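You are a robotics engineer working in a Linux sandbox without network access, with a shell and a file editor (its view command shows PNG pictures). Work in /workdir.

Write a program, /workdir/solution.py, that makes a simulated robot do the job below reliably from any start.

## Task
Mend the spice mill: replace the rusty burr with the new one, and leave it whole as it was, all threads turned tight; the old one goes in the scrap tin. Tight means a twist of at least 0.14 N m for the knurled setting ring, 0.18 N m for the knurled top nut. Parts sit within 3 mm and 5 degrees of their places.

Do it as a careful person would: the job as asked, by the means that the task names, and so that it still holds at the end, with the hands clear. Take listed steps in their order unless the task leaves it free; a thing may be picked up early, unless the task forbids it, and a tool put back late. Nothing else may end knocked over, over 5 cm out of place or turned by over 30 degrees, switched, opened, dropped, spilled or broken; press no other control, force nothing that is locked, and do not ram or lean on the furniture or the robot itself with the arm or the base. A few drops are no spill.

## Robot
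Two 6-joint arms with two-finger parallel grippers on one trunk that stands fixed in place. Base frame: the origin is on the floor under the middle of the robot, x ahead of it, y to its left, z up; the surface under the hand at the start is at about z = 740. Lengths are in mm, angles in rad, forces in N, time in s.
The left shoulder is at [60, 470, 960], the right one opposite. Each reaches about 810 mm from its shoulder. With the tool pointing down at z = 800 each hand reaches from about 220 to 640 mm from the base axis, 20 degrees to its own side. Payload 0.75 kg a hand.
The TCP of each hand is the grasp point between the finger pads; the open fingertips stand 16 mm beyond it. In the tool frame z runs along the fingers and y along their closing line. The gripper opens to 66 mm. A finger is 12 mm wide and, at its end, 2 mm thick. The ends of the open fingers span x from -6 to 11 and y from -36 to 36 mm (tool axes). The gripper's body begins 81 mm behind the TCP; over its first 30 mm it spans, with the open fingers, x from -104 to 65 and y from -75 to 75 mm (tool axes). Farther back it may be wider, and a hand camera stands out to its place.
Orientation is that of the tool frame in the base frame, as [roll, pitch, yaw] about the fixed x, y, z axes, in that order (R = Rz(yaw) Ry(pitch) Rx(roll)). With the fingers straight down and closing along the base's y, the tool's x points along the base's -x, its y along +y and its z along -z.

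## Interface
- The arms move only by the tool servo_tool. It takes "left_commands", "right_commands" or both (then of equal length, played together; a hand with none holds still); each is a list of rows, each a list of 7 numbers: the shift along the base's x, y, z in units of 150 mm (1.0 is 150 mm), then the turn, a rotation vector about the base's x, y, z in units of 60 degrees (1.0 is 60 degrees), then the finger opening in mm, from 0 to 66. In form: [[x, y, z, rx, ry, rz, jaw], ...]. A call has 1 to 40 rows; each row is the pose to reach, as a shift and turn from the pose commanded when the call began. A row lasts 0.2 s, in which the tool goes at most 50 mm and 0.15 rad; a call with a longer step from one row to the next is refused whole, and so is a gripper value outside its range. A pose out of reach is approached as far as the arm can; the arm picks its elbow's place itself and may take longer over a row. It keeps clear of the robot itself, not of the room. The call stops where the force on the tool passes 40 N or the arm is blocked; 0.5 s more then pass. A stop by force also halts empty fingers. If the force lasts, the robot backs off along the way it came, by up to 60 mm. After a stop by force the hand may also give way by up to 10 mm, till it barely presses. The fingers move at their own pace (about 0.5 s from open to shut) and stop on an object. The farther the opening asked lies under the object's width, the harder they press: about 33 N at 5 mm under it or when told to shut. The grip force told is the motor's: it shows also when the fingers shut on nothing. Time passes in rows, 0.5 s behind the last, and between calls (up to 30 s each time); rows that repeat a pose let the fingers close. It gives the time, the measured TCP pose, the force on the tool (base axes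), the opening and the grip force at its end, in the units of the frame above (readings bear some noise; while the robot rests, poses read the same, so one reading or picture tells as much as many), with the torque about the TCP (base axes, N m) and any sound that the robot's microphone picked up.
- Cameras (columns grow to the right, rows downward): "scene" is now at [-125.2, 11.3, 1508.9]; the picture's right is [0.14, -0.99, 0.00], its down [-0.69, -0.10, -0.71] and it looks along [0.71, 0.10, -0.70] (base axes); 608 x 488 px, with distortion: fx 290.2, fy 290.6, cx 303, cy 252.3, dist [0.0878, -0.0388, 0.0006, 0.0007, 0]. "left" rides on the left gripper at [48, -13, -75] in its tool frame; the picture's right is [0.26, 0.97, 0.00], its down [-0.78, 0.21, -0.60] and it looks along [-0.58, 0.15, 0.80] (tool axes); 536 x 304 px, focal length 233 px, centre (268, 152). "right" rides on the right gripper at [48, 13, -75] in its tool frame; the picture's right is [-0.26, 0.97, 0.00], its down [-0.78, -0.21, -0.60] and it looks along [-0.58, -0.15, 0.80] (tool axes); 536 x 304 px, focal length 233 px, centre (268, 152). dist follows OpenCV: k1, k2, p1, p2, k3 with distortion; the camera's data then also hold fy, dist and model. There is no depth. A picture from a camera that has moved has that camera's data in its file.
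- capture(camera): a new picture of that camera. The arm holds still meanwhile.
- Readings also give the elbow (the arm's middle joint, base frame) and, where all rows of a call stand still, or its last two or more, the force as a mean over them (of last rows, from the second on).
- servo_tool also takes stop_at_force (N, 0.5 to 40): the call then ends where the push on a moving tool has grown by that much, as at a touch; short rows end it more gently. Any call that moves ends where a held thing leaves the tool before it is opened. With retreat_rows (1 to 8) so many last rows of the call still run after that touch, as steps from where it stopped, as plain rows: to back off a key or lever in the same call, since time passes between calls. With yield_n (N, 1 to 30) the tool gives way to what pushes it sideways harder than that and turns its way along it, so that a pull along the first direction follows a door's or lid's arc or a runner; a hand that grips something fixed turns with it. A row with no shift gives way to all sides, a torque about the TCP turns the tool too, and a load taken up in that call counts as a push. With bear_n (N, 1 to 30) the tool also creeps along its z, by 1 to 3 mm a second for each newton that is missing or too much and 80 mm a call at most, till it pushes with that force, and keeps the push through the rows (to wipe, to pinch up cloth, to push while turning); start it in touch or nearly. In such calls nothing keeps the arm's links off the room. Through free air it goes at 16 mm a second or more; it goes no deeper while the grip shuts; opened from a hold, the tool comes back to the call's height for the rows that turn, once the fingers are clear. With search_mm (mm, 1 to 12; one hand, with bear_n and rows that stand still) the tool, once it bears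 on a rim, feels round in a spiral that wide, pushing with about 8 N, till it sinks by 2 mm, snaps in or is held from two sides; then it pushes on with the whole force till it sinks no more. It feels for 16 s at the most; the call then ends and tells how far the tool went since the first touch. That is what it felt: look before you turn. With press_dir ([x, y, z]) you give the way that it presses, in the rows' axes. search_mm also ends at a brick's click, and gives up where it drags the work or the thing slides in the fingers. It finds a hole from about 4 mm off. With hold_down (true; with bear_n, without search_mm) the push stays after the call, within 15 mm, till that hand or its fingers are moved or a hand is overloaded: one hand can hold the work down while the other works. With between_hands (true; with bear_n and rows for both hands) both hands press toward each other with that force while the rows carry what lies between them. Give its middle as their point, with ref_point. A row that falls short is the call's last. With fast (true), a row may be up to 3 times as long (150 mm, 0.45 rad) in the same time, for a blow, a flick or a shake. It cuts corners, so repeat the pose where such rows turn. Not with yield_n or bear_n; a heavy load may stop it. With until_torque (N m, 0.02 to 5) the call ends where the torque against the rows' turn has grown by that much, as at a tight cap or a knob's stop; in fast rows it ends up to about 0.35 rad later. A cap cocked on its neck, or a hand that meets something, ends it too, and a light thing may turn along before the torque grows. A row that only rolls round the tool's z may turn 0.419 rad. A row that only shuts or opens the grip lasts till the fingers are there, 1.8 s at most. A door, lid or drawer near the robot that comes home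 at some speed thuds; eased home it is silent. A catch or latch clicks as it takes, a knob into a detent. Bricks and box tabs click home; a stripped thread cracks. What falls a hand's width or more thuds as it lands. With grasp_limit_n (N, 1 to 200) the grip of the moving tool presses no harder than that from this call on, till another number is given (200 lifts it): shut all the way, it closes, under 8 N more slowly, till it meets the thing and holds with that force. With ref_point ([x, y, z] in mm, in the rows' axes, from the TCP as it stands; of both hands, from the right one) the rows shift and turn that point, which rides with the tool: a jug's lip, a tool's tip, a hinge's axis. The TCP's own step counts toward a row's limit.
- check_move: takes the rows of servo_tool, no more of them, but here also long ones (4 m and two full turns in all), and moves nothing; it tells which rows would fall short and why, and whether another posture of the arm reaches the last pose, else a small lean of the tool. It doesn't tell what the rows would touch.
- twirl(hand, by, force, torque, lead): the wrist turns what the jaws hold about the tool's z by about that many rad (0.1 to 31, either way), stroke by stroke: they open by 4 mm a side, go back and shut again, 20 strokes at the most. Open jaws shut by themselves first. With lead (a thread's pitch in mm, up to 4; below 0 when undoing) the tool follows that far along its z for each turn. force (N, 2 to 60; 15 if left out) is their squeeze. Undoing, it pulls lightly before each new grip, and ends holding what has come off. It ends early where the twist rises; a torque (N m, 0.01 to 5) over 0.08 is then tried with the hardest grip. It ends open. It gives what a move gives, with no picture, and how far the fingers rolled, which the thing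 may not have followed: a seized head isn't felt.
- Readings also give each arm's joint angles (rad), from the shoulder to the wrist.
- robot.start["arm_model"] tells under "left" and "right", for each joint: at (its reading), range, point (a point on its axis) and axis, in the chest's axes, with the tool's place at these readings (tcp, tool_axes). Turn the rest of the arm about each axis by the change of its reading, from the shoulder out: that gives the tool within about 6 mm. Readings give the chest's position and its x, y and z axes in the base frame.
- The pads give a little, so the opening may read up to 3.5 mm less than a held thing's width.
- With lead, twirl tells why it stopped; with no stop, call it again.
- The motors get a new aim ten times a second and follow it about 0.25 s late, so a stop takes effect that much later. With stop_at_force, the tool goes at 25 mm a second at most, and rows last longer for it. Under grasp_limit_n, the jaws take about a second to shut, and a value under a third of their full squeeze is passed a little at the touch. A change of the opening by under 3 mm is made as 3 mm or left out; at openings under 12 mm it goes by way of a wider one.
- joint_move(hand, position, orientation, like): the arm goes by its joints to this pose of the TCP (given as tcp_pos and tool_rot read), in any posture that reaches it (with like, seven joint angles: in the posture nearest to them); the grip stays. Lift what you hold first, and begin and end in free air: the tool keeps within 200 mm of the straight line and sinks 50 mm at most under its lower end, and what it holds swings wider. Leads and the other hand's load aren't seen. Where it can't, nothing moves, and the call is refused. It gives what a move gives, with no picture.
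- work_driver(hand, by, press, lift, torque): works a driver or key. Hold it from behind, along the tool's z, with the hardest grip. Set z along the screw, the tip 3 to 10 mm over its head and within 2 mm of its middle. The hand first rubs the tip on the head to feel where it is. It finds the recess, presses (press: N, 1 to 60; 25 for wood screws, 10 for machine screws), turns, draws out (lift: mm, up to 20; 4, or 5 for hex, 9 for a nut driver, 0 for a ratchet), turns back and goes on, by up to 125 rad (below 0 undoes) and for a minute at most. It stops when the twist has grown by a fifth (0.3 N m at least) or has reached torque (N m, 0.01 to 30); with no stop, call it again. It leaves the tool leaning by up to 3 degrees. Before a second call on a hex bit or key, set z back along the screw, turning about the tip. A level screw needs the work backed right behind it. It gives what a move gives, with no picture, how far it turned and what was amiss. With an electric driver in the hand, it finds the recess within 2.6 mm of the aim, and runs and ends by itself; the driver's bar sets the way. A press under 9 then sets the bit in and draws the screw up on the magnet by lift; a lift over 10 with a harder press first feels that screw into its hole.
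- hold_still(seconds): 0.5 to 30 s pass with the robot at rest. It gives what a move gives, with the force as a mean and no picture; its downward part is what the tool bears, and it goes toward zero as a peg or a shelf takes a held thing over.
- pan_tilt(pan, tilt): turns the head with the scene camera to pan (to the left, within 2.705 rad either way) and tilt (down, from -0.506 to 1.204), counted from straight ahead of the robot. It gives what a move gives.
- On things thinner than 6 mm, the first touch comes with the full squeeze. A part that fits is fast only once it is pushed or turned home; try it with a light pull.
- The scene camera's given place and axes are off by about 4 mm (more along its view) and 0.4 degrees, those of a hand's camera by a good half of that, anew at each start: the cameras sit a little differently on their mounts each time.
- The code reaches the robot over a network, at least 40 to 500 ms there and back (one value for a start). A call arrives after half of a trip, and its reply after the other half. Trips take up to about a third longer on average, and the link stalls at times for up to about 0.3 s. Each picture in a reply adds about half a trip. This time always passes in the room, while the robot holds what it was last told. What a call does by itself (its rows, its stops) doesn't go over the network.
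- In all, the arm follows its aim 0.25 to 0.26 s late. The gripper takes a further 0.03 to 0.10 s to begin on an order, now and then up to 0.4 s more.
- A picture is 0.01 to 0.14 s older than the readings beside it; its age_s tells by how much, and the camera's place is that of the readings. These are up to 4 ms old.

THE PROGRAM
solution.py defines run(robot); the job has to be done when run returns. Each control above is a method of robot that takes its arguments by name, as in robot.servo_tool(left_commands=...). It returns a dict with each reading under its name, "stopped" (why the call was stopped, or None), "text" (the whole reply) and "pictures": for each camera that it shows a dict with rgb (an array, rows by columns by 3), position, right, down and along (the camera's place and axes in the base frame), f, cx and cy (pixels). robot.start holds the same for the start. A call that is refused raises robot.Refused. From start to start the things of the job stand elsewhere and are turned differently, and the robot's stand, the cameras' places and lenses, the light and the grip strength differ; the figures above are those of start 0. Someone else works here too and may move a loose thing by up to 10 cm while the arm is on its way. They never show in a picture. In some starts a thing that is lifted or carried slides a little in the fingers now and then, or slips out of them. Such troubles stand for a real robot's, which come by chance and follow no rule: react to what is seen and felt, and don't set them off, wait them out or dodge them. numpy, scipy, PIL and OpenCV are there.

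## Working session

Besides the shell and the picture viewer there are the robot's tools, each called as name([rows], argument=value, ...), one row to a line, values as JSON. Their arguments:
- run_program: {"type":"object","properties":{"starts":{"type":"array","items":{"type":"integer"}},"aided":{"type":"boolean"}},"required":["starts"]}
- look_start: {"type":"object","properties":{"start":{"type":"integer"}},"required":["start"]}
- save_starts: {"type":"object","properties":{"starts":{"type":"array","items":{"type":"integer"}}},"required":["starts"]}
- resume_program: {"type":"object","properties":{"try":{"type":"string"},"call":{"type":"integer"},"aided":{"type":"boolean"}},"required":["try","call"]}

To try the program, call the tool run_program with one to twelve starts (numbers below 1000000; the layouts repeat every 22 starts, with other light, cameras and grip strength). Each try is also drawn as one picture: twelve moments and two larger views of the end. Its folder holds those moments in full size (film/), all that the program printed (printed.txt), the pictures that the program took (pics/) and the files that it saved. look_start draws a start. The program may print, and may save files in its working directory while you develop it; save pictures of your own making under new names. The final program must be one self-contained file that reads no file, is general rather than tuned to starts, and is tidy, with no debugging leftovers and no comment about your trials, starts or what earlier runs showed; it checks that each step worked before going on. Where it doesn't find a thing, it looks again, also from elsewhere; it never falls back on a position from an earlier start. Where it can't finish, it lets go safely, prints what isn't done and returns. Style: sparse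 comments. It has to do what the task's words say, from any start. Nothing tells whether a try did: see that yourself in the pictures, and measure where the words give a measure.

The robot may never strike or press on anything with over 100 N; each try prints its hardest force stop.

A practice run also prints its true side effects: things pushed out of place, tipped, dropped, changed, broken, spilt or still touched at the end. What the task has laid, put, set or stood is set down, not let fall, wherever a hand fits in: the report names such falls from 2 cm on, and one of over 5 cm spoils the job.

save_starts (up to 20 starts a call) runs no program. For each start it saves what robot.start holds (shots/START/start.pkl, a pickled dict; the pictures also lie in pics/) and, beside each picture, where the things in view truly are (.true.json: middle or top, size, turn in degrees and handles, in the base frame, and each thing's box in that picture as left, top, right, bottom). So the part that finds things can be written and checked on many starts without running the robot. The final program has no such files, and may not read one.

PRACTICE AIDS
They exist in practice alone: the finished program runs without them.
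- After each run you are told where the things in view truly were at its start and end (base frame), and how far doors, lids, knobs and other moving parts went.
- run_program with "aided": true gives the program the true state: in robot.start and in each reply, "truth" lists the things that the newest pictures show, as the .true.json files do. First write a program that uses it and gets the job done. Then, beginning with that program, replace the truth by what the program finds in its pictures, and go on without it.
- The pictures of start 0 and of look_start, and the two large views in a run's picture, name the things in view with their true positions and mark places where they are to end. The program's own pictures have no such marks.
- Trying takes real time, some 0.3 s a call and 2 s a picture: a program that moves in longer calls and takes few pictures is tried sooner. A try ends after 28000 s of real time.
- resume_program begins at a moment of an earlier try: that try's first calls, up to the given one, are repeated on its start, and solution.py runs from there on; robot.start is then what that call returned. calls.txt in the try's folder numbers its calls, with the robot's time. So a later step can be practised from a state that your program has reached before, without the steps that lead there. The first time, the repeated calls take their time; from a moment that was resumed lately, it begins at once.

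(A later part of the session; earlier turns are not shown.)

```bash
cd /workdir; ls; ls src runs; wc -l src/*.py; cat src/build.py; cat src/devtail.py
```

```text
__pycache__
arm.py
dev.py
errfit.py
lab.py
lab2.py
mkdata.py
mont.py
old
pics
plot.py
pmodels.py
runs
sfm.py
shapefit.py
shapes.py
shots
solution.py
src
start0
t1.py
t10.py
t2.py
t3.py
t4.py
t5.py
t6.py
t7.py
t8.py
t9.py
tmp
vis.py
runs:
003_start1
004_start1
005_start1
006_start1
006_start11
006_start3
007_start3
008_start1
009_start1
010_start1
011_start1
012_start1
013_start1
014_start1
015_start1
016_start1
017_start1
018_start1
019_start1
020_start2
020_start3
020_start4
020_start5
021_start10
021_start11
021_start12
021_start13
021_start14
021_start15
021_start6
021_start7
021_start8
021_start9
022_start10
022_start14
022_start15
022_start16
022_start17
022_start18

src:
_smoke.py
_t1.py
_t2.py
_t3.py
_t4.py
_t5.py
_t6.py
_t7.py
_t8.py
_t9.py
_v.py
_v2.py
arm.py
bench.py
build.py
devkit.py
devtail.py
geometry.py
job.py
lg.sh
test_scene.py
things.py
vf.py
vision.py
vp.py
    9 src/_smoke.py
    6 src/_t1.py
   25 src/_t2.py
   10 src/_t3.py
   58 src/_t4.py
   14 src/_t5.py
   19 src/_t6.py
   22 src/_t7.py
   14 src/_t8.py
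   17 src/_t9.py
   11 src/_v.py
    8 src/_v2.py
  319 src/arm.py
  154 src/bench.py
   19 src/build.py
   28 src/devkit.py
  125 src/devtail.py
   91 src/geometry.py
  288 src/job.py
   12 src/test_scene.py
   92 src/things.py
   21 src/vf.py
  235 src/vision.py
    7 src/vp.py
 1604 total
import re,sys
ORDER=['geometry','vision','things','arm','bench','job']
def source():
    out=[]
    for name in ORDER:
        t=open(f'/workdir/src/{name}.py').read()
        if name!='geometry':
            t=re.sub(r'^from \w+ import \*\n','',t,count=1)
        out.append(t.strip('\n'))
    text=out[0]
    for t in out[1:]: text+='\n\n\n'+t
    return text+'\n'
if __name__=='__main__':
    text=source()
    if len(sys.argv)>1:
        text+='\n\n'+open('/workdir/src/devtail.py').read()
        for a in sys.argv[2:]: text+='\n'+a+'\n'
    open('/workdir/solution.py','w').write(text)
    compile(text,'solution.py','exec'); print(len(text.split('\n')),'lines')
# ---------------- dev tail ----------------
import pickle, time, io, traceback, os, sys
np.set_printoptions(precision=2, suppress=True, linewidth=200)
RESUME = None
LOUD = ('RECOVER', ' > ', 'end, wall', 'hand search', 'ERROR')
_print = print
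STOP = None
THINGS = {t.name: t for t in list(globals().values()) if isinstance(t, Thing)}
TRUE = {'mill': 'spice mill body', 'tray': 'spare part tray', 'scrap tin': 'scrap tin', 'rusty burr': 'rusty burr', 'new burr': 'new burr',
        'hopper': 'mill hopper', 'setting ring': 'knurled setting ring', 'crank': 'mill crank', 'top nut': 'knurled top nut'}
class D:
    n = 0; truth = {}; fits = []; log = None; job = None; t0 = time.time(); depth = 0
def say(*a):
    line = ' '.join(map(str, ('#%d %.0fs' % (D.n, D.job.link.last['time'] if D.job else 0), *a)))
    print(line, file=D.out, flush=True); print('  *', line, file=D.log)
    if any(k in line for k in LOUD): print(line[:130])
def tr(thing):
    t = D.truth.get(TRUE.get(thing.name))
    if not t: return ''
    n, t = t
    c = t.get('centre') or t.get('top')
    return 'TRUE#%d %s foot %s yaw %s tilt %s' % (n, c[:2], t.get('foot_top_z', [0])[0], t['yaw'], t.get('tilt'))
def fmt(T): return '[%.1f %.1f %.1f] yaw %.1f tilt %.1f' % (*T[:3, 3], np.degrees(yaw_of(T)), np.degrees(tilt_of(T)))
CLASSES = {c.__name__: c for c in list(globals().values()) if isinstance(c, type) and c.__module__ == Thing.__module__}
class P(pickle.Pickler):
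    def persistent_id(s, o):
        if isinstance(o, Thing): return ('thing', o.name)
        if isinstance(o, type) and o.__name__ in CLASSES and CLASSES[o.__name__] is o: return ('class', o.__name__)
        if o is getattr(D, 'robot', D): return ('robot', '')
class U(pickle.Unpickler):
    def persistent_load(s, k): return {'thing': THINGS.get(k[1]), 'class': CLASSES.get(k[1]), 'robot': getattr(D, 'robot', None)}[k[0]]
def snap(tag):
    last = D.job.link.last
    D.job.link.last = {k: v for k, v in last.items() if k != 'pictures'}
    for a in D.job.link.arms: getattr(a, 'reply', {}).pop('pictures', None)
    with open('snap_%04d_%s.pkl' % (D.n, tag), 'wb') as f: P(f).dump((D.n, D.job))
    D.job.link.last = last
def wrap_method(cls, name, after=None, before=None):
    if not hasattr(cls, name): return
    inner = getattr(cls, name)
    def outer(self, *a, **k):
        if before: before(self, *a, **k)
        r = inner(self, *a, **k)
        if after: after(self, r, *a, **k)
        return r
    setattr(cls, name, outer)
def after_call(self, r, name, **kw):
    D.n += 1
    for t in r.get('truth', []) if name == 'capture' else []: D.truth[t['name']] = (D.n, t)
    L = self.last
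    rows = kw.get('left_commands') or kw.get('right_commands') or []
    side = 'right' if 'right_commands' in kw or kw.get('hand') == 'right' or kw.get('camera') == 'right' else 'left'
    arm = [a for a in self.arms if a.side == side]
    opts = {k: v for k, v in kw.items() if 'commands' not in k and k not in ('position', 'orientation', 'like')}
    extra = [l for l in r['text'].split('\n') if l and name != 'capture' and not any(l.startswith(k) for k in ('time', 'left_', 'right_', 'chest', 'head pan', 'left joints allow', 'right joints allow'))]
    if arm:
        a = arm[0]
        print(D.n, '%.1f' % L['time'], name[:5], side[0], len(rows), opts or '', 'p', a.tool[:3, 3].round(1), 'j6 %.2f' % a.q[5], 'F', a.reading('ft_force'), 'Tz', a.reading('torque')[2], 'o', a.reading('opening'), *extra, file=D.log, flush=True)
    for l in extra:
        if any(k in l.lower() for k in ('sound', 'left the tool', 'thud', 'crack', 'blocked', 'force on', 'reach')): say('>', l[:200])
wrap_method(Link, 'call', after_call)
def after_look(self, pic): pic.n = D.n
wrap_method(Arm, 'look', after_look)
_refine = refine
def after_scene(self, r, thing): say('scene', thing.name, fmt(self.places[thing]), tr(thing))
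wrap_method(Bench, 'scene_search', after_scene)
wrap_method(Bench, 'hand_search', lambda self, r, arm, thing: say('hand search', thing.name, fmt(self.places[thing]), tr(thing)))
wrap_method(Bench, 'locate', lambda self, r, arm, thing, *a, **k: say('located', thing.name, fmt(self.places[thing]), tr(thing)))
_best = best_fit
def best_fit(pic, model, T, spread, radius, swing, others=(), *a, **k):
    t0 = time.process_time(); fit = _best(pic, model, T, spread, radius, swing, others, *a, **k)
    D.fits.append((D.n, pic.camera, None if not fit else (fit.pose, fit.likeness), [(s.bands, s.boxes, at) for s, at in model], [(s.bands, s.boxes, at) for s, at in others]))
    print('    fit', 'r %.0f swing %.2f cpu %.1f' % (radius, swing, time.process_time() - t0), fit and ('like %.2f share %.2f n %d' % (fit.likeness, fit.share, fit.count), fmt(pic.camera @ fit.pose)), file=D.log, flush=True)
    D.fit = fit
    return fit
def after_sight(self, r, survey, thing, pic):
    if survey.arm.held and r: say('held sight', thing.name, 'like %.2f' % D.fit.likeness, fmt(survey.place))
    if not r: say('NOT sighted', thing.name, D.fit and 'like %.2f' % D.fit.likeness)
    print('    sight', r, 'misfit %.1f' % survey.misfit, file=D.log)
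wrap_method(Bench, 'sight', after_sight)
def before_grip(self, arm, pic, *a, **k):
    D.grip = arm.grip.copy(); tones, pic.tones = pic.tones, None
    self.pic = pic; snap('grip'); del self.pic; pic.tones = tones
wrap_method(Bench, 'check_grip', lambda self, r, arm, *a, **k: say('grip', arm.held and arm.held.name, 'shift', arm.grip[:3, 3] - D.grip[:3, 3], 'turn', np.degrees(gap(D.grip, arm.grip)[3:]), 'now', fmt(arm.tool @ arm.grip), arm.held and tr(arm.held)), before_grip)
wrap_method(Bench, 'measure', lambda self, r, part, *a, **k: say('measure', part.name, 'like %.2f' % r[0], fmt(r[1]), tr(part)))
wrap_method(Bench, 'free_spot', lambda self, r, part, *a, **k: say('spot', part.name, fmt(r)))
wrap_method(Job, 'shut_on', lambda self, r, arm, part, place, goal: print('    shut miss', gap(arm.tool, arm.forward(goal))[:3], file=D.log))
wrap_method(Job, 'thread_on', lambda self, r, *a: say('threaded on, height %.1f' % self.height(self.left)))
wrap_method(Job, 'tighten', lambda self, r, part, *a: say('tighten', part.name, r, a))
wrap_method(Job, 'comes_loose', lambda self, r, *a: say('loose', r))
wrap_method(Job, 'recover', None, lambda self, *a: say('RECOVER', traceback.format_exc().strip().split('\n')[-1]))
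def before_learn(self, tip, z): D.e = self.errors.copy(); say('touch', self.side, 'error %.1f' % (apply(self.tool, tip)[2] - z), 'F', self.reading('ft_force'), 'lag %.1f' % (self.tool[2, 3] - self.forward(self.aim - (self.sag - DRAG * 0) * self.load(self.q))[2, 3]))
wrap_method(Arm, 'learn_height', lambda self, r, tip, z: say('   mount', self.errors[12:15], 'was', D.e[12:15]), before_learn)
D.moves = []
def before_send(self, aims, *a, **k): D.before = (self.q.copy(), self.aim.copy(), self.sag.copy())
def after_send(self, r, aims, jaw=None, **k):
    D.moves.append(dict(n=D.n, side=self.side, q0=D.before[0], aim0=D.before[1], sag=D.before[2], aims=np.array(aims), q=self.q.copy(), load=self.load(self.q), by=sys._getframe(2).f_code.co_name,
                        free=sys._getframe(2).f_locals.get('free'), held=self.held and self.held.name, opts=k, F=self.reading('ft_force'), jaw=jaw))
wrap_method(Arm, 'send', after_send, before_send)
_steps = Job.steps
def steps(self):
    def wrapped(i, step):
        def f(*a):
            if STOP is not None and i >= STOP: raise SystemExit
            snap('step%02d' % i); say('== step', i, step.__name__, *[getattr(x, 'name', x) for x in a], 'wall %.0f' % (time.time() - D.t0))
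            print('== step', i, file=D.log)
            return step(*a)
        return f
    return [(name, wrapped(i, step), *a) for i, (name, step, *a) in enumerate(_steps(self))]
Job.steps = steps
def run(robot):
    D.robot, D.log, D.out = robot, open('log.txt', 'w'), open('out.txt', 'w')
    first = 0
    try:
        if RESUME:
            D.n, D.job = U(open(RESUME, 'rb')).load(); first = int(RESUME[-6:-4])
        else:
            D.job = Job(robot)
        D.job.work(first)
    except SystemExit:
        pass
    except Exception:
        traceback.print_exc(file=D.out); say('ERROR', traceback.format_exc().strip().split('\n')[-1])
    say('end, wall %.0f' % (time.time() - D.t0))
    pickle.dump(D.fits, open('fits.pkl', 'wb')); pickle.dump(D.moves, open('moves.pkl', 'wb'))
```

```bash
cd /workdir/src; cat geometry.py vision.py
```

```text
"""Mends the spice mill: the left arm strips and rebuilds it, the right arm brings and removes the burrs."""
from dataclasses import dataclass

import cv2
import numpy as np
from numpy.linalg import inv, norm
from scipy.linalg import block_diag

TABLE = 740


class Trouble(Exception):
    """A step did not work."""


class Slipped(Trouble):
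    """The held thing left the fingers."""


def rot(v):
    return cv2.Rodrigues(np.asarray(v, float))[0]


def rotvec(R):
    s = np.array([R[2, 1] - R[1, 2], R[0, 2] - R[2, 0], R[1, 0] - R[0, 1]]) / 2
    angle = np.arctan2(norm(s), (np.trace(R) - 1) / 2)
    if angle > 3:
        return cv2.Rodrigues(R)[0].ravel()
    return s * (angle / norm(s) if angle > 1e-9 else 1)


def pose(p=(0, 0, 0), R=None):
    T = np.eye(4)
    T[:3, 3] = p
    if R is not None:
        T[:3, :3] = R
    return T


def framed(position, axes):
    u, _, v = np.linalg.svd(np.transpose(axes))
    return pose(position, u @ v)


def upright(x, y, z, yaw=0.0):
    return pose((x, y, z), rot((0, 0, yaw)))


def moved(T, dx=0.0, dy=0.0, dz=0.0):
    return pose(T[:3, 3] + (dx, dy, dz), T[:3, :3])


def turned(T, v, about):
    return pose(about) @ pose(R=rot(v)) @ pose(-np.asarray(about)) @ T


def twist(v):
    return pose(v[:3], rot(v[3:]))


def untwist(T):
    return np.r_[T[:3, 3], rotvec(T[:3, :3])]


def gap(T, goal):
    return np.r_[goal[:3, 3] - T[:3, 3], rotvec(goal[:3, :3] @ T[:3, :3].T)]


def apply(T, X):
    return np.asarray(X) @ T[:3, :3].T + T[:3, 3]


def unit(v):
    return v / np.maximum(norm(v, axis=-1, keepdims=True), 1e-9)


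def wrap(angle, period=2 * np.pi):
    return (angle + period / 2) % period - period / 2


def yaw_of(T):
    return np.arctan2(T[1, 0], T[0, 0])


def tilt_of(T):
    return np.arccos(np.clip(T[2, 2], -1, 1))


def jacobian(f, x, step=1e-4):
    base = f(x)
    return np.transpose([f(x + step * e) - base for e in np.eye(len(x))]) / step
from geometry import *


def tone(rgb):
    """Log brightness and two log colour ratios, whose steps hardly depend on the light."""
    f = np.log(np.asarray(rgb, np.float32) + 20)
    return f @ np.float32([[.3, 2.5, 0], [.5, -2.5, 1.5], [.2, 0, -1.5]])


WOOD, GREEN, CREAM, BRASS, STEEL, BLACK, RUST, TAN, RED, SLATE, UNKNOWN = range(11)
TONES = tone([(115, 78, 58), (36, 54, 43), (165, 155, 135), (130, 100, 40), (150, 148, 143),
              (16, 15, 15), (68, 36, 28), (185, 155, 105), (160, 35, 32), (36, 35, 35), (0, 0, 0)]) * (0.85, 0.5, 0.55)


class Shape:
    """Turned profiles, as x offset and points (r, z, material from there on), and boxes."""

    def __init__(self, profiles=(), boxes=()):
        bands = [(*a[:2], *b[:2], x, a[2]) for x, points in profiles for a, b in zip(points, points[1:])]
        self.bands = np.array(bands, float).reshape(-1, 6)
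        self.boxes = np.array(boxes, float).reshape(-1, 7)

    def cast(self, eye, rays):
        depths, materials = [np.full((1, len(rays)), np.inf)], [[UNKNOWN]]
        with np.errstate(all='ignore'):
            r0, z0, r1, z1, x, m = self.bands.T[:, :, None]
            dr, dz, ox, oy = r1 - r0, z1 - z0, eye[0] - x, eye[1]
            u, v, w = rays.T
            k0, k1 = r0 * dz + dr * (eye[2] - z0), dr * w
            a = dz ** 2 * (u * u + v * v) - k1 ** 2
            b = dz ** 2 * (ox * u + oy * v) - k0 * k1
            c = dz ** 2 * (ox * ox + oy * oy) - k0 ** 2
            root = np.sqrt(np.where(dz == 0, 0, b * b - a * c))
            for t in ((-b - root) / a, (-b + root) / a):
                r, z = np.hypot(ox + t * u, oy + t * v) - r0, eye[2] + t * w - z0
                along, off = r * dr + z * dz, r * dz - z * dr
                hit = (along >= 0) & (along <= dr ** 2 + dz ** 2) & (abs(off) < 1e-3) & (t > 0)
                depths.append(np.where(hit, t, np.inf))
                materials.append(m[:, 0])
            lo = (self.boxes[:, None, 0:6:2] - eye) / rays
            hi = (self.boxes[:, None, 1:6:2] - eye) / rays
            near, far = np.minimum(lo, hi).max(2), np.maximum(lo, hi).min(2)
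            depths.append(np.where((near < far) & (near > 0), near, np.inf))
            materials.append(self.boxes[:, 6])
        depths = np.vstack(depths)
        return depths.min(0), np.concatenate(materials)[depths.argmin(0)].astype(int)

    def edges(self, eye, step):
        """Points and tangents of all creases, and of the silhouette as seen from eye."""
        points, tangents = [], []

        def line(a, b):
            n = int(norm(b - a) / step + 0.6)
            points.append(a + (np.arange(n)[:, None] + 0.5) / max(n, 1) * (b - a))
            tangents.append(np.tile(unit(b - a), (n, 1)))

        for r, z, x in sorted({(r, z, b[4]) for b in self.bands for r, z in (b[:2], b[2:4]) if r > 0}):
            t = np.linspace(0, 2 * np.pi, int(2 * np.pi * r / step) + 4, endpoint=False)
            points.append(np.c_[x + r * np.cos(t), r * np.sin(t), z + 0 * t])
            tangents.append(np.c_[-np.sin(t), np.cos(t), 0 * t])
        for r0, z0, r1, z1, x, _ in self.bands[self.bands[:, 1] != self.bands[:, 3]]:
            c = (r0 + (r1 - r0) * (eye[2] - z0) / (z1 - z0)) / max(np.hypot(eye[0] - x, eye[1]), 1e-6)
            if abs(c) < 1:
                for t in np.arctan2(eye[1], eye[0] - x) + np.arccos(c) * np.array([-1, 1]):
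                    line(*(np.array([x + r * np.cos(t), r * np.sin(t), z]) for r, z in ((r0, z0), (r1, z1))))
        for box in self.boxes:
            corners = np.array([(x, y, z) for x in box[0:2] for y in box[2:4] for z in box[4:6]])
            for i, bit in np.ndindex(8, 3):
                if not i >> bit & 1:
                    line(corners[i], corners[i | 1 << bit])
        return np.vstack(points), np.vstack(tangents)


def placed(model, T):
    """A model is a list of shapes with their poses."""
    return [(shape, T @ at) for shape, at in model]


class Picture:
    def __init__(self, data):
        self.rgb, self.f, self.centre = data['rgb'], data['f'], np.array([data['cx'], data['cy']])
        self.size = np.array(self.rgb.shape[1::-1])
        self.camera = framed(data['position'], [data['right'], data['down'], data['along']])
        self.hidden = np.zeros(self.rgb.shape[:2], np.uint8)
        if 'dist' in data:
            lens, ideal = (np.array([[self.f, 0, data['cx']], [0, fy, data['cy']], [0, 0, 1]])
                           for fy in (data.get('fy', self.f), self.f))
            self.rgb = cv2.undistort(self.rgb, lens, np.array(data['dist']), None, ideal)
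        self.tones = tone(cv2.GaussianBlur(self.rgb.astype(np.float32), (0, 0), 0.7))

    def project(self, X):
        return X[..., :2] / np.maximum(X[..., 2:], 1) * self.f + self.centre

    def rays(self, uv):
        return unit(np.c_[(uv - self.centre) / self.f, np.ones(len(uv))])

    def sample(self, uv):
        return cv2.remap(self.tones, np.float32(uv), None, cv2.INTER_LINEAR, borderMode=cv2.BORDER_REPLICATE)

    def clear(self, uv):
        ij = np.clip(np.round(uv), 0, self.size - 1).astype(int)
        return np.all((uv > 2) & (uv < self.size - 3), -1) & (self.hidden[ij[..., 1], ij[..., 0]] == 0)


def cast(things, rays):
    depth, material = np.full(len(rays), np.inf), np.full(len(rays), WOOD)
    for shape, T in things:
        d, m = shape.cast(inv(T)[:3, 3], rays @ T[:3, :3])
        material = np.where(d < depth, m, material)
        depth = np.minimum(d, depth)
    return depth, material


def outline(pic, model, T, others, spacing=3, masked=True):
    """Visible points of the model (at T in the camera's frame) where two materials meet in the picture."""
    step = max(1.0, norm(apply(T, model[-1][1][:3, 3])) * spacing / pic.f)
    edges = [(at, *shape.edges(inv(T @ at)[:3, 3], step)) for shape, at in model]
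    X = np.vstack([apply(at, points) for at, points, _ in edges])
    ahead = np.vstack([apply(at, points + 0.1 * tangents) for at, points, tangents in edges])
    uv = pic.project(apply(T, X))
    normal = unit(pic.project(apply(T, ahead)) - uv)[:, ::-1] * (1, -1)
    keep = (apply(T, X)[:, 2] > 20) & (pic.clear(uv) if masked else True)
    things = placed(model, T) + list(others)
    X, uv, normal = X[keep], uv[keep], normal[keep]
    (da, a), (db, b) = (cast(things, pic.rays(uv + side * normal)) for side in (-0.15, 0.15))
    keep = (a != b) & (a != UNKNOWN) & (b != UNKNOWN) & (np.minimum(da, db) > norm(apply(T, X), axis=1) - 5)
    X, uv, normal, a, b = X[keep], uv[keep], normal[keep], a[keep], b[keep]
    far_a, far_b = (cast(things, pic.rays(uv + side * normal))[1] for side in (-1.5, 1.5))
    keep = (a == far_a) & (b == far_b) & (norm(TONES[b] - TONES[a], axis=1) > 0.25)
    return X[keep], uv[keep], normal[keep], TONES[b[keep]] - TONES[a[keep]]


def find_edges(pic, uv, normal, contrast, reach):
    """Offsets along the normals to the best steps of the expected kind, and which of them are real."""
    s = np.arange(-reach - 1.5, reach + 2, 0.5)
    probe = uv[:, None] + s[:, None] * normal[:, None]
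    profile = np.einsum('nsc,nc->ns', pic.sample(probe), unit(contrast))
    slope = (profile[:, 4:] - profile[:, :-4]) / norm(contrast, axis=1)[:, None]
    s = s[2:-2]
    peak = (slope[:, 1:-1] >= slope[:, :-2]) & (slope[:, 1:-1] > slope[:, 2:]) & pic.clear(probe[:, 3:-3])
    score = np.where(peak, np.minimum(slope[:, 1:-1], 0.6), 0) * np.exp(-0.7 * (s[1:-1] / reach) ** 2)
    i, k = np.arange(len(uv)), score.argmax(1) + 1
    left, top, right = slope[i, k - 1], slope[i, k], slope[i, k + 1]
    shift = s[k] + 0.25 * (right - left) / np.maximum(2 * top - left - right, 1e-6)
    return shift, (score.max(1) > 0) & (top > 0.12)


def likeness(step, contrast):
    """How well steps of tone match the expected ones, from about -0.3 to 1."""
    size = norm(contrast, axis=-1)
    along = (step * contrast).sum(-1) / size ** 2
    astray = norm(step - along[..., None] * contrast, axis=-1) / size
    return np.clip(2 * along - astray, -0.3, 1)


@dataclass
class Fit:
    pose: np.ndarray
    info: np.ndarray
    count: int
    share: float
    likeness: float


def refine(pic, model, T, spread, others=(), reaches=(6, 4, 3, 2)):
    """Fits the model's pose to the picture's edges; spread is the covariance of a twist of T."""
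    x, prior = np.zeros(6), inv(spread)
    for reach in reaches:
        now = T @ twist(x)
        X, uv, normal, contrast = outline(pic, model, now, others)
        if len(X) < 10:
            return None
        shift, real = find_edges(pic, uv, normal, contrast, reach)
        Y = apply(now, X)
        pull = np.c_[normal, -(normal * Y[:, :2]).sum(1) / Y[:, 2]] * pic.f / Y[:, 2:] @ now[:3, :3]
        J, step = np.c_[pull, np.cross(X, pull)], np.zeros(6)
        for scale in (reach, reach / 2, reach / 3, reach / 4):
            weight = real / (1 + ((shift - J @ step) / max(scale, 0.8)) ** 2) ** 2
            info = J.T @ (weight[:, None] * J)
            step = np.linalg.solve(info + prior, J.T @ (weight * shift) - prior @ x)
        x = untwist(twist(x) @ twist(step))
    sides = pic.sample(uv[:, None] + ((J @ step)[:, None] + (-1.5, 1.5))[..., None] * normal[:, None])
    share = np.mean(real & (abs(shift - J @ step) < 1.2))
    return Fit(T @ twist(x), info, len(X), share, likeness(sides[:, 1] - sides[:, 0], contrast).mean())


def scan(pic, model, T, radius, yaws=(0,), others=()):
    """The best few poses of the model within radius of T, shifted and turned on the table (base frame)."""
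    view = inv(pic.camera)
    distance = norm(T[:3, 3] - pic.camera[:3, 3])
    step, tile = 2.2 * distance / pic.f, min(0.4 * distance, 2 * radius)
    count = int(np.ceil(2 * radius / tile - 0.01))
    centres, inner = (np.arange(count) - (count - 1) / 2) * tile, np.arange(-tile / 2, tile / 2 + step / 2, step)
    shifts = np.array([(dx, dy, 0) for dx in inner for dy in inner])
    found = []
    for cx, cy, yaw in ((cx, cy, yaw) for cx in centres for cy in centres for yaw in yaws):
        centre = turned(moved(T, cx, cy), (0, 0, yaw), T[:3, 3] + (cx, cy, 0))
        X, _, normal, contrast = outline(pic, model, view @ centre, others, masked=False)
        if len(X) < 10:
            continue
        some = np.linspace(0, len(X) - 1, min(len(X), 150)).astype(int)
        uv = pic.project(apply(view, apply(centre, X[some]) + shifts[:, None]))
        scores = likeness(pic.sample(uv + 1.8 * normal[some]) - pic.sample(uv - 1.8 * normal[some]), contrast[some])
        clear = pic.clear(uv)
        scores = (scores * clear).sum(1) / (clear.sum(1) + 0.25 * len(some))
        found.append((scores.max(), moved(centre, *shifts[scores.argmax()])))
    return [T for _, T in sorted(found, key=lambda entry: -entry[0])[:3]]


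def best_of(fits):
    return max(filter(None, fits), key=lambda fit: fit.likeness, default=None)


def best_fit(pic, model, T, spread, radius, swing, others=(), reaches=(6, 4, 3, 2)):
    """Searches within radius of T (base frame) and turned by up to swing; the turn is then searched again on the spot."""
    def yaws(step):
        return np.linspace(-swing, swing, 2 * int(swing / step + 0.6) + 1) * (swing > 0.4 * step)

    fit = best_of(refine(pic, model, inv(pic.camera) @ start, spread, others, reaches)
                  for start in scan(pic, model, T, radius, yaws(0.3), others))
    if fit and swing > 0.1:
        spot = fit.pose @ upright(0, 0, 0, yaw_of(T) - yaw_of(pic.camera @ fit.pose))
        other = best_of(refine(pic, model, spot @ upright(0, 0, 0, yaw), spread, others, (3,)) for yaw in yaws(0.08))
        fit = best_of((fit, other and refine(pic, model, other.pose, spread, others, reaches)))
    return fit


def bare_table(pic, cell=5):
    """Points of the table in front of the robot, and how far each is from anything that is not bare wood."""
    x, y = np.meshgrid(np.arange(270, 800, cell), np.arange(-400, 700, cell))
    points = np.dstack([x, y, TABLE + 0 * x]).astype(float)
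    uv = pic.project(apply(inv(pic.camera), points))
    odd = (pic.sample(uv) - np.median(pic.sample(uv), (0, 1))) * (0.35, 1, 1)
    bare = cv2.medianBlur(np.uint8((norm(odd, axis=-1) < 0.3) & pic.clear(uv)), 3)
    return points.reshape(-1, 3), cell * cv2.distanceTransform(bare, cv2.DIST_L2, 5).ravel()
```

```bash
cd /workdir/src; cat things.py arm.py
```

```text
from vision import *

# Heights above the table: the spindle's two steps and its tip, and the floor of the tray and the tin.
FLATS, SHOULDER, TIP, FLOOR = 150, 161, 172, 4


def lathe(*points):
    return 0, points


def tray_shape(length, width, height, taper, material, *extras):
    """An open box; its round corners are left out."""
    x, y = length / 2, width / 2
    walls = [(taper - x, x - taper, taper - y, y - taper, 0, FLOOR), (-x, 3 - x, -y, y, FLOOR, height),
             (x - 3, x, -y, y, FLOOR, height), (-x, x, -y, 3 - y, FLOOR, height), (-x, x, y - 3, y, FLOOR, height)]
    corners = [(u - 5, u + 5, v - 5, v + 5, 0, height + 1, UNKNOWN) for u in (4 - x, x - 4) for v in (4 - y, y - 4)]
    return Shape(boxes=[(*wall, material) for wall in walls] + corners + list(extras))


def burr_shape(face, neck, cone):
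    return Shape([lathe((0, 0, cone), (23, 0, cone), (23, 3, cone), (18.9, 12, cone), (12.5, 20, cone), (10.1, 20, neck),
                        (10.1, 34, face), (5.2, 34, BLACK), (5.2, 0, BLACK))])


def ring_shape(side, bore):
    return Shape([lathe((5.4, 0, side), (17.7, 0, side), (17.7, 12, BRASS), (5.4, 12, bore), (5.4, 0, bore))])


def nut_shape(side):
    return Shape([lathe((0, 0, side), (13, 0, side), (13, 11.9, STEEL), (10, 16.5, STEEL), (6.5, 18, STEEL),
                        (0, 18.5, STEEL))])


def crank_shape(face, side, low=0):
    knob = (-80, ((6, low + 4, UNKNOWN), (12, low + 12, UNKNOWN), (12, 31, UNKNOWN), (0, 34, UNKNOWN)))
    return Shape([lathe((0, 0, side), (10.8, 0, side), (10.8, 10.8, face), (6, 10.8, UNKNOWN), (0, 10.8, UNKNOWN)), knob],
                 [(-87, -8, -6.3, 6.3, low, 3.8, face)])


def body_shape():
    return Shape([lathe((66, 0, GREEN), (66, 5.9, GREEN), (57, 12, GREEN), (43, 22, GREEN), (37, 36, GREEN),
                        (37, 58, GREEN), (42.2, 65, GREEN), (42.2, 68.3, GREEN), (32.2, 73, GREEN), (32.2, 87.2, GREEN),
                        (31.2, 88.3, GREEN), (27.5, 88.3, STEEL), (24.7, 88.3, BLACK), (24.7, 70, BLACK),
                        (5, 70, UNKNOWN), (5, SHOULDER, UNKNOWN), (3, SHOULDER, UNKNOWN), (3, TIP, UNKNOWN),
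                        (0, TIP, UNKNOWN))], [(-13, 13, -70, -36, 14, 34, UNKNOWN)])


def hopper_shape():
    bowl = lathe((33, 7, CREAM), (33, 0, CREAM), (37.7, 0, CREAM), (39.8, 16, CREAM), (46.3, 28, CREAM),
                 (50.5, 38, CREAM), (51.3, 53.2, GREEN), (52, 54.5, GREEN), (51, 56, GREEN), (49.5, 54.4, CREAM),
                 (45, 36, CREAM), (33, 16, CREAM), (26.6, 9.6, CREAM), (26.6, 7, CREAM), (33, 7, CREAM))
    boss = lathe((0, 43, GREEN), (11.7, 43, GREEN), (11.7, 56, GREEN), (6, 56, UNKNOWN), (0, 56, UNKNOWN))
    return Shape([bowl, boss], [(9, 49, -6.4, 6.4, 44, 55, GREEN), (-49, -9, -6.4, 6.4, 44, 55, GREEN)])


@dataclass(eq=False)
class Thing:
    name: str
    shape: Shape
    height: float
    radius: float
    period: float = 0       # the turn after which it looks the same; 0 if it is round
    middle: float = 0       # x of its middle, from its axis
    fitted: Shape = None    # its looks on the mill, where bright metal mirrors other things
    seat: float = 0         # height of its foot on the mill
    bore: float = 0         # height of its bore's mouth above its foot
    grip: float = 0         # height of the TCP above its foot
    width: float = 0        # between the fingers
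    berth: float = 0        # room that the hand needs between it and the rest of the mill
    lean: float = 0
    pitch: float = 0
    thread: float = 0
    torque: float = 0


def burr(name, shape):
    return Thing(name, shape, 34, 23, seat=70, grip=39, width=19.5, berth=150, lean=0.2)


MILL = Thing('mill', body_shape(), 179.5, 66, 2 * np.pi)
TRAY = Thing('tray', tray_shape(100, 100, 12, 3, TAN), 34, 70, np.pi / 2)
TIN = Thing('scrap tin', tray_shape(120, 110, 30, 1, RED, (-36, 36, -55.3, -55, 4, 27, CREAM)), 34, 80, 2 * np.pi)
OLD_BURR = burr('rusty burr', burr_shape(RUST, RUST, RUST))
NEW_BURR = burr('new burr', burr_shape(STEEL, WOOD, UNKNOWN))
HOPPER = Thing('hopper', hopper_shape(), 56, 52, np.pi, seat=82, bore=43, grip=50, width=23.4, berth=160)
RING = Thing('setting ring', ring_shape(RUST, BLACK), 12, 18, fitted=ring_shape(BRASS, UNKNOWN), seat=138, grip=19,
             width=34.7, berth=180, pitch=1.5, thread=5, torque=0.14)
CRANK = Thing('crank', crank_shape(SLATE, BLACK), 34, 52, 2 * np.pi, middle=-40, seat=150, grip=19, width=22, berth=180)
NUT = Thing('top nut', nut_shape(RUST), 18.5, 13, fitted=nut_shape(STEEL), seat=161, grip=18.5, width=24.6, berth=210,
            pitch=1, thread=6.3, torque=0.18)
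HANDOVER = Thing('spot for handing over', Shape(), 0, 23)
DROOPING_CRANK = crank_shape(UNKNOWN, UNKNOWN, low=-16)
from things import *

DOWN = np.diag([-1.0, 1, -1])
OPEN, FINGERTIP, TRANSIT = 66, 16, TABLE + 202
ROW_UNITS = np.r_[[150] * 3, [np.pi / 3] * 3]
JOINTS = [0, 1, 3, 4, 5, 6]
FINGER = np.array([(10.5, 0, 15.5), (10.5, 2, 15.5), (-2, 0, 16), (25, 60, -42), (23, 18, -33), (-30, 1, -80),
                   (-30, 60, -80), (22, 1, -60)])

# How far each joint trails its aim: by weight, by sliding friction, and before it breaks loose.
SAG = np.array([0, -0.018, -0.011, 0.001, 0.001, 0])
DRAG = np.array([0.004, 0.0135, 0.009, 0.001, 0.002, 0.006])
STICK = np.array([0.009, 0.020, 0.015, 0.007, 0.008, 0.013])
SAG_GAIN = np.array([0.1, 0.25, 0.2, 0.05, 0.05, 0.05])
TRIMS = [3], [4], [3, 4], [3, 4, 5], [0, 3, 4], [1, 3, 4], [2, 3, 4], [0, 1, 3, 4, 5], [0, 2, 3, 4, 5], list(range(6))

# Unknown errors of the readings: the arm's base, its joints' zeros, the camera's mount, the flex under load.
ERROR_SPREAD = np.r_[[4] * 3, [0.008] * 3, [0.04] * 6, [3] * 3, [0.005] * 3, [0.015] * 2]
ERROR_DRIFT = np.r_[[0.5] * 3, [0.001] * 3, [0.001] * 6, [0.03] * 3, [0.0001] * 3, [0.001] * 2]


class Link:
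    """Passes calls to the robot and keeps the arms' readings up to date."""

    def __init__(self, robot):
        self.robot, self.last, self.arms = robot, robot.start, []

    def call(self, name, **arguments):
        try:
            reply = getattr(self.robot, name)(**arguments)
        except self.robot.Refused as refusal:
            raise Trouble(f'the robot refused a call ({refusal})') from refusal
        if 'left_tcp_pos' in reply:
            self.last = reply
            for arm in self.arms:
                arm.update()
        return reply

    def capture(self, camera):
        return Picture(self.call('capture', camera=camera)['pictures'][camera])


class Arm:
    """One arm: its chain, the errors of its readings, and moves that allow for its soft joints."""

    def __init__(self, link, side):
        self.link, self.side = link, side
        model, chest = link.robot.start['arm_model'][side], np.array(link.last['chest position'])
        self.home, self.limits, self.axes = (np.array(model[key])[JOINTS] for key in ('at', 'range', 'axis'))
        self.points, self.end = np.array(model['point'])[JOINTS] + chest, framed(model['tcp'] + chest, model['tool_axes'])
        self.signs = np.r_[[1] * 5, -np.sign(self.axes[5] @ self.end[:3, 2])]  # a positive roll undoes a thread
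        self.home, self.axes = self.home * self.signs, unit(self.axes) * self.signs[:, None]
        self.errors, self.doubt = 0 * ERROR_SPREAD, np.diag(ERROR_SPREAD ** 2)
        self.sag, self.jaw, self.held, self.grip, self.lean = SAG, OPEN, None, None, 0.0
        self.update()
        self.aim = self.aim_for(self.q)
        self.mount = inv(self.read) @ Picture(link.robot.start['pictures'][side]).camera
        link.arms.append(self)

    def reading(self, name):
        return np.array(self.link.last[f'{self.side}_{name}'])

    def update(self):
        roll, pitch, yaw = self.reading('tool_rot')
        self.read = pose(self.reading('tcp_pos'), rot((0, 0, yaw)) @ rot((0, pitch, 0)) @ rot((roll, 0, 0)))
        self.q = self.solve(self.read, self.reading('joint angles')[JOINTS] * self.signs, stay=3e3)

    def chain(self, q):
        """The nominal tool pose, and each joint's axis and a point on it."""
        T, axes, points = np.eye(4), [], []
        for axis, point, angle in zip(self.axes, self.points, q - self.home):
            axes.append(T[:3, :3] @ axis)
            points.append(apply(T, point))
            R = rot(axis * angle)
            T = T @ pose(point - R @ point, R)
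        return T @ self.end, np.array(axes), np.array(points)

    def nominal(self, q):
        return self.chain(q)[0]

    def solve(self, goal, q, stay=0.01):
        scale, start = np.array([1, 1, 1, 200, 200, 200]), q
        for _ in range(30):
            T, axes, points = self.chain(q)
            J = np.c_[np.cross(axes, T[:3, 3] - points), axes] * scale
            step = np.linalg.solve(J @ J.T + (stay + 30) * np.eye(6), J @ (gap(T, goal) * scale) + stay * (start - q))
            q = q + step * 0.3 / max(abs(step).max(), 0.3)
            q[2] = max(q[2], 0.06)
            if abs(step).max() < 1e-5:
                break
        return q

    def levers(self, q):
        """Level distances of the wrist from the shoulder and the elbow, in half metres."""
        T, _, points = self.chain(q)
        return norm((apply(T, (0, 0, -200)) - points[1:3])[:, :2], axis=1) / 500

    def offsets(self, q, errors):
        return errors[6:12] + np.r_[0, errors[18:] * (self.levers(q) - (1, 0.5)), 0, 0, 0]

    def forward(self, q, errors=None):
        errors = self.errors if errors is None else errors
        return twist(errors[:6]) @ self.nominal(q + self.offsets(q, errors))

    def inverse(self, goal, q):
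        for _ in range(2):
            offsets = self.offsets(q, self.errors)
            q = self.solve(inv(twist(self.errors[:6])) @ goal, q + offsets) - offsets
        return q

    @property
    def tool(self):
        return self.forward(self.q)

    @property
    def lens(self):
        return self.mount @ twist(self.errors[12:18])

    def camera(self, q, errors):
        return self.forward(q, errors) @ self.mount @ twist(errors[12:18])

    def learn_height(self, tip, z):
        """Takes in that the tool's point tip is now at this height."""
        J = jacobian(lambda errors: apply(self.forward(self.q, errors), tip), self.errors)[2]
        gain = self.doubt @ J / (J @ self.doubt @ J + 0.3 ** 2)
        self.errors = self.errors + gain * (z - apply(self.tool, tip)[2])
        self.doubt = self.doubt - np.outer(gain, J @ self.doubt)

    def bearing(self, point):
        return np.arctan2(point[1] - self.points[0, 1], point[0] - self.points[0, 0])

    def stance(self, point, lean=0.0, roll=0.0, tip=(0, 0, 0)):
        """Joint angles that put the tool's point tip there, leaning outward as nearly as asked as the arm allows."""
        bearing = self.bearing(point)
        for _ in range(20):
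            R = rot((0, 0, bearing)) @ rot((0, -lean, 0)) @ rot((0, 0, roll)) @ DOWN
            goal = pose(point - R @ tip, R)
            q = self.inverse(goal, np.array([bearing * self.axes[0, 2], 0.4, 1.3, 0, 1.4, roll]))
            spare = np.minimum(q - self.limits[:, 0], self.limits[:, 1] - q)
            if norm(gap(self.forward(q), goal)[:3]) > 0.5 or spare.min() < 0.04 or q[2] < 0.25:
                lean += 0.05
            elif q[4] < 0.35:  # a nearly straight wrist makes its other two joints swing
                lean -= 0.05
            else:
                return q
        raise Trouble(f'the {self.side} arm does not reach {np.round(point)}')

    def lean_of(self, q):
        return np.arccos(np.clip(-self.forward(q)[2, 2], -1, 1))

    def raised(self, q, dz):
        return self.inverse(moved(self.forward(q), dz=dz), q)

    def look(self):
        pic = self.link.capture(self.side)
        pic.q = self.solve(pic.camera @ inv(self.mount), self.q, stay=3e3)
        pic.camera = self.camera(pic.q, self.errors)
        finger = FINGER + (0, self.reading('opening') / 2 + 0.8 * bool(self.held), 0)
        for side in (1, -1):
            corners = np.maximum(apply(inv(self.lens), finger * (1, side, 1)), (-np.inf, -np.inf, 5))
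            cv2.fillConvexPoly(pic.hidden, cv2.convexHull(np.int32(np.round(pic.project(corners)))), 1)
        pic.hidden = cv2.dilate(pic.hidden, np.ones((7, 7), np.uint8))
        return pic

    def load(self, q):
        return np.array([1, 0.15 + 0.85 * self.levers(q)[0], 1, 1, 1, 1])

    def aim_for(self, q, way=0):
        return q + (self.sag + way * DRAG) * self.load(q)

    def anchor(self):
        """A joint move on the spot, after which the commanded pose is known exactly."""
        aim = self.aim_for(self.q)
        T = self.nominal(aim)
        angles = np.array([np.arctan2(T[2, 1], T[2, 2]), -np.arcsin(T[2, 0]), yaw_of(T)])
        self.link.call('joint_move', hand=self.side, position=T[:3, 3].tolist(), orientation=angles.tolist(),
                       like=self.reading('joint angles').tolist())
        self.aim = aim

    def send(self, aims, jaw=None, **options):
        """Sends joint aims as rows and then sets the fingers; tells whether none of the options' stops came."""
        steps = []
        for last, aim in zip([self.aim] + aims, aims):
            way = gap(self.nominal(last), self.nominal(aim))
            parts = int(max(norm(way[:3]) / 44, norm(way[3:]) / (0.14 if np.any(aim[:5] != last[:5]) else 0.39))) + 1
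            steps += [(step, self.jaw) for step in np.linspace(last, aim, parts + 1)[1:]]
        if jaw not in (None, self.jaw):
            steps.append((aims[-1], jaw))
        while steps:
            now, steps, origin = steps[:40], steps[40:], self.nominal(self.aim)
            rows = [(gap(origin, self.nominal(aim)) / ROW_UNITS).tolist() + [float(width)] for aim, width in now]
            self.reply = reply = self.link.call('servo_tool', **{f'{self.side}_commands': rows}, **options)
            (self.aim, self.jaw), stop = now[-1], reply['stopped']
            if stop or 'bear_n' in options or 'out of reach' in reply['text']:
                self.anchor()
            if self.held and ('left the tool' in (stop or '') or self.reading('opening') < self.held.width - 7):
                raise Slipped(f'the {self.held.name} left the fingers')
            if stop and not options:
                raise Trouble(f'the {self.side} arm was stopped ({stop})')
            if stop:
                return False
        return True

    def relax(self, jaw=None):
        """Takes the strain off the joints, then sets the fingers."""
        self.send([self.aim_for(self.q)], jaw)

    def roll(self, angle, step=0.38, **options):
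        angles = np.linspace(self.aim[5], angle, int(abs(angle - self.aim[5]) / step) + 2)[1:]
        return self.send([np.r_[self.aim[:5], angle] for angle in angles], **options)

    def go(self, goal, speed=160, jaw=None, free=True):
        """Moves in a straight line, each joint aimed beyond by its sag and its friction."""
        ends = np.array([self.q, goal])
        start, end = (self.forward(np.r_[q[:5], 0]) for q in ends)
        way, spin = gap(start, end), goal[5] - self.q[5]
        count = int(max(norm(way[:3]) / (speed * 0.2), (norm(way[3:]) + abs(spin)) / 0.13)) + 1
        path, aims, plain = [self.q], [], np.r_[self.q[:5], 0]
        for share in np.linspace(0, 1, count + 1)[1:]:
            plain = self.inverse(pose(start[:3, 3] + way[:3] * share, rot(way[3:] * share) @ start[:3, :3]), plain)
            path.append(plain + np.r_[[0] * 5, ends[0, 5] + spin * share])
            sense = np.clip((path[-1] - path[-2]) / 0.002, -1, 1)
            aims.append(self.aim_for(path[-1], sense))
        self.send(aims, jaw)
        if free:
            ran = (abs(self.q - ends[0]) > 0.015) & (abs(sense) == 1)
            self.sag = self.sag + ran * SAG_GAIN * np.clip(goal - self.q, -0.02, 0.02)

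    def overhead(self, q, level):
        """The stance above q in which the fingers and their load stay above the level."""
        x, y, z = self.forward(q)[:3, 3]
        level += self.held.grip if self.held else FINGERTIP
        return q if z > level - 4 else self.stance((x, y, level), self.lean_of(q) - 0.02, np.clip(q[5], -2.9, 2.9))

    def rise(self, level=TRANSIT):
        above = self.overhead(self.q, level)
        if above is not self.q:
            self.go(above)

    def travel(self, goal, level=TRANSIT, jaw=None):
        """Goes up to the level, across, and down to the goal."""
        self.rise(level)
        above = self.overhead(goal, level)
        if abs(above[5] - self.q[5]) > 1.5 and not self.held:
            self.roll(above[5])
        self.go(above, 200, jaw)
        if above is not goal:
            self.go(goal, 120)

    def settle(self, goal, tip=(0, 0, 0), across=1.0, along=1.5, tries=3):
        """Brings the tool's point tip to its place, moving as few of the sticky big joints as will do."""
        target, scale = self.forward(goal) @ pose(tip), 1 / np.array([across, across, along, 0.015, 0.015, 0.025])

        def miss(q):
            return gap(self.forward(q) @ pose(tip), target) * scale

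        for _ in range(tries):
            left = miss(self.q)
            if abs(left).max() < 1:
                break
            J = -jacobian(miss, self.q)
            for joints in TRIMS:
                step = np.zeros(6)
                step[joints] = np.linalg.lstsq(J[:, joints], left, rcond=None)[0]
                if abs(left - J @ step).max() < 0.8:
                    break
            wanted, sense = goal if len(joints) == 6 else self.q + step, np.sign(step)
            aim = self.aim_for(wanted, sense)
            kick = sense * np.maximum((STICK - DRAG) * self.load(self.q) - abs(step), 0)
            self.send([aim + kick, aim, aim])
            self.sag = self.sag + abs(sense) * 0.25 * np.clip(wanted - self.q, -0.008, 0.008)


class Survey:
    """Sights of one thing at rest, from which its place and the errors of the arm's readings are fitted together."""

    def __init__(self, arm, place, spread):
        self.arm, self.origin, self.sights, self.misfit = arm, place, [], 0
        self.x = self.prior = np.r_[arm.errors, np.zeros(6)]
        self.doubt = block_diag(arm.doubt + np.diag(ERROR_DRIFT ** 2), np.diag(np.square(spread)))
        self.root = np.linalg.cholesky(inv(self.doubt)).T

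    @property
    def place(self):
        return self.origin @ twist(self.x[-6:])

    def seen(self, q, x):
        return inv(self.arm.camera(q, x[:-6])) @ self.origin @ twist(x[-6:])

    def expect(self, q):
        """The thing's pose in the camera's frame, and the covariance of its twist."""
        T = self.seen(q, self.x)
        J = jacobian(lambda x: untwist(inv(T) @ self.seen(q, x)), self.x)
        return T, J @ self.doubt @ J.T + self.wobble(T)

    @staticmethod
    def wobble(T):
        shift = block_diag(T[:3, :3].T, T[:3, :3].T)
        shift[:3, 3:] = -T[:3, :3].T @ np.cross(np.eye(3), T[:3, 3])
        return shift @ np.diag(np.r_[[0.5] * 3, [0.0025] * 3] ** 2) @ shift.T + np.diag([0] * 5 + [0.02 ** 2])

    def add(self, q, fit):
        """Takes the sight in, unless it contradicts what is known."""
        weight = np.linalg.cholesky(inv(inv(fit.info + 1e-4 * np.eye(6)) + self.wobble(fit.pose))).T
        sights, x = self.sights + [(q, inv(fit.pose), weight)], self.x

        def misses(x):
            out = [weight @ untwist(back @ self.seen(q, x)) for q, back, weight in sights]
            return np.concatenate(out + [self.root @ (x - self.prior)])

        for _ in range(3):
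            J = jacobian(misses, x)
            x = x - np.linalg.solve(J.T @ J, J.T @ misses(x))
        misfit = np.sum(misses(x) ** 2)
        if misfit > self.misfit + 100:
            return False
        self.sights, self.x, self.doubt, self.misfit = sights, x, inv(J.T @ J), misfit
        self.arm.errors, self.arm.doubt = x[:-6], self.doubt[:-6, :-6]
        return True
```

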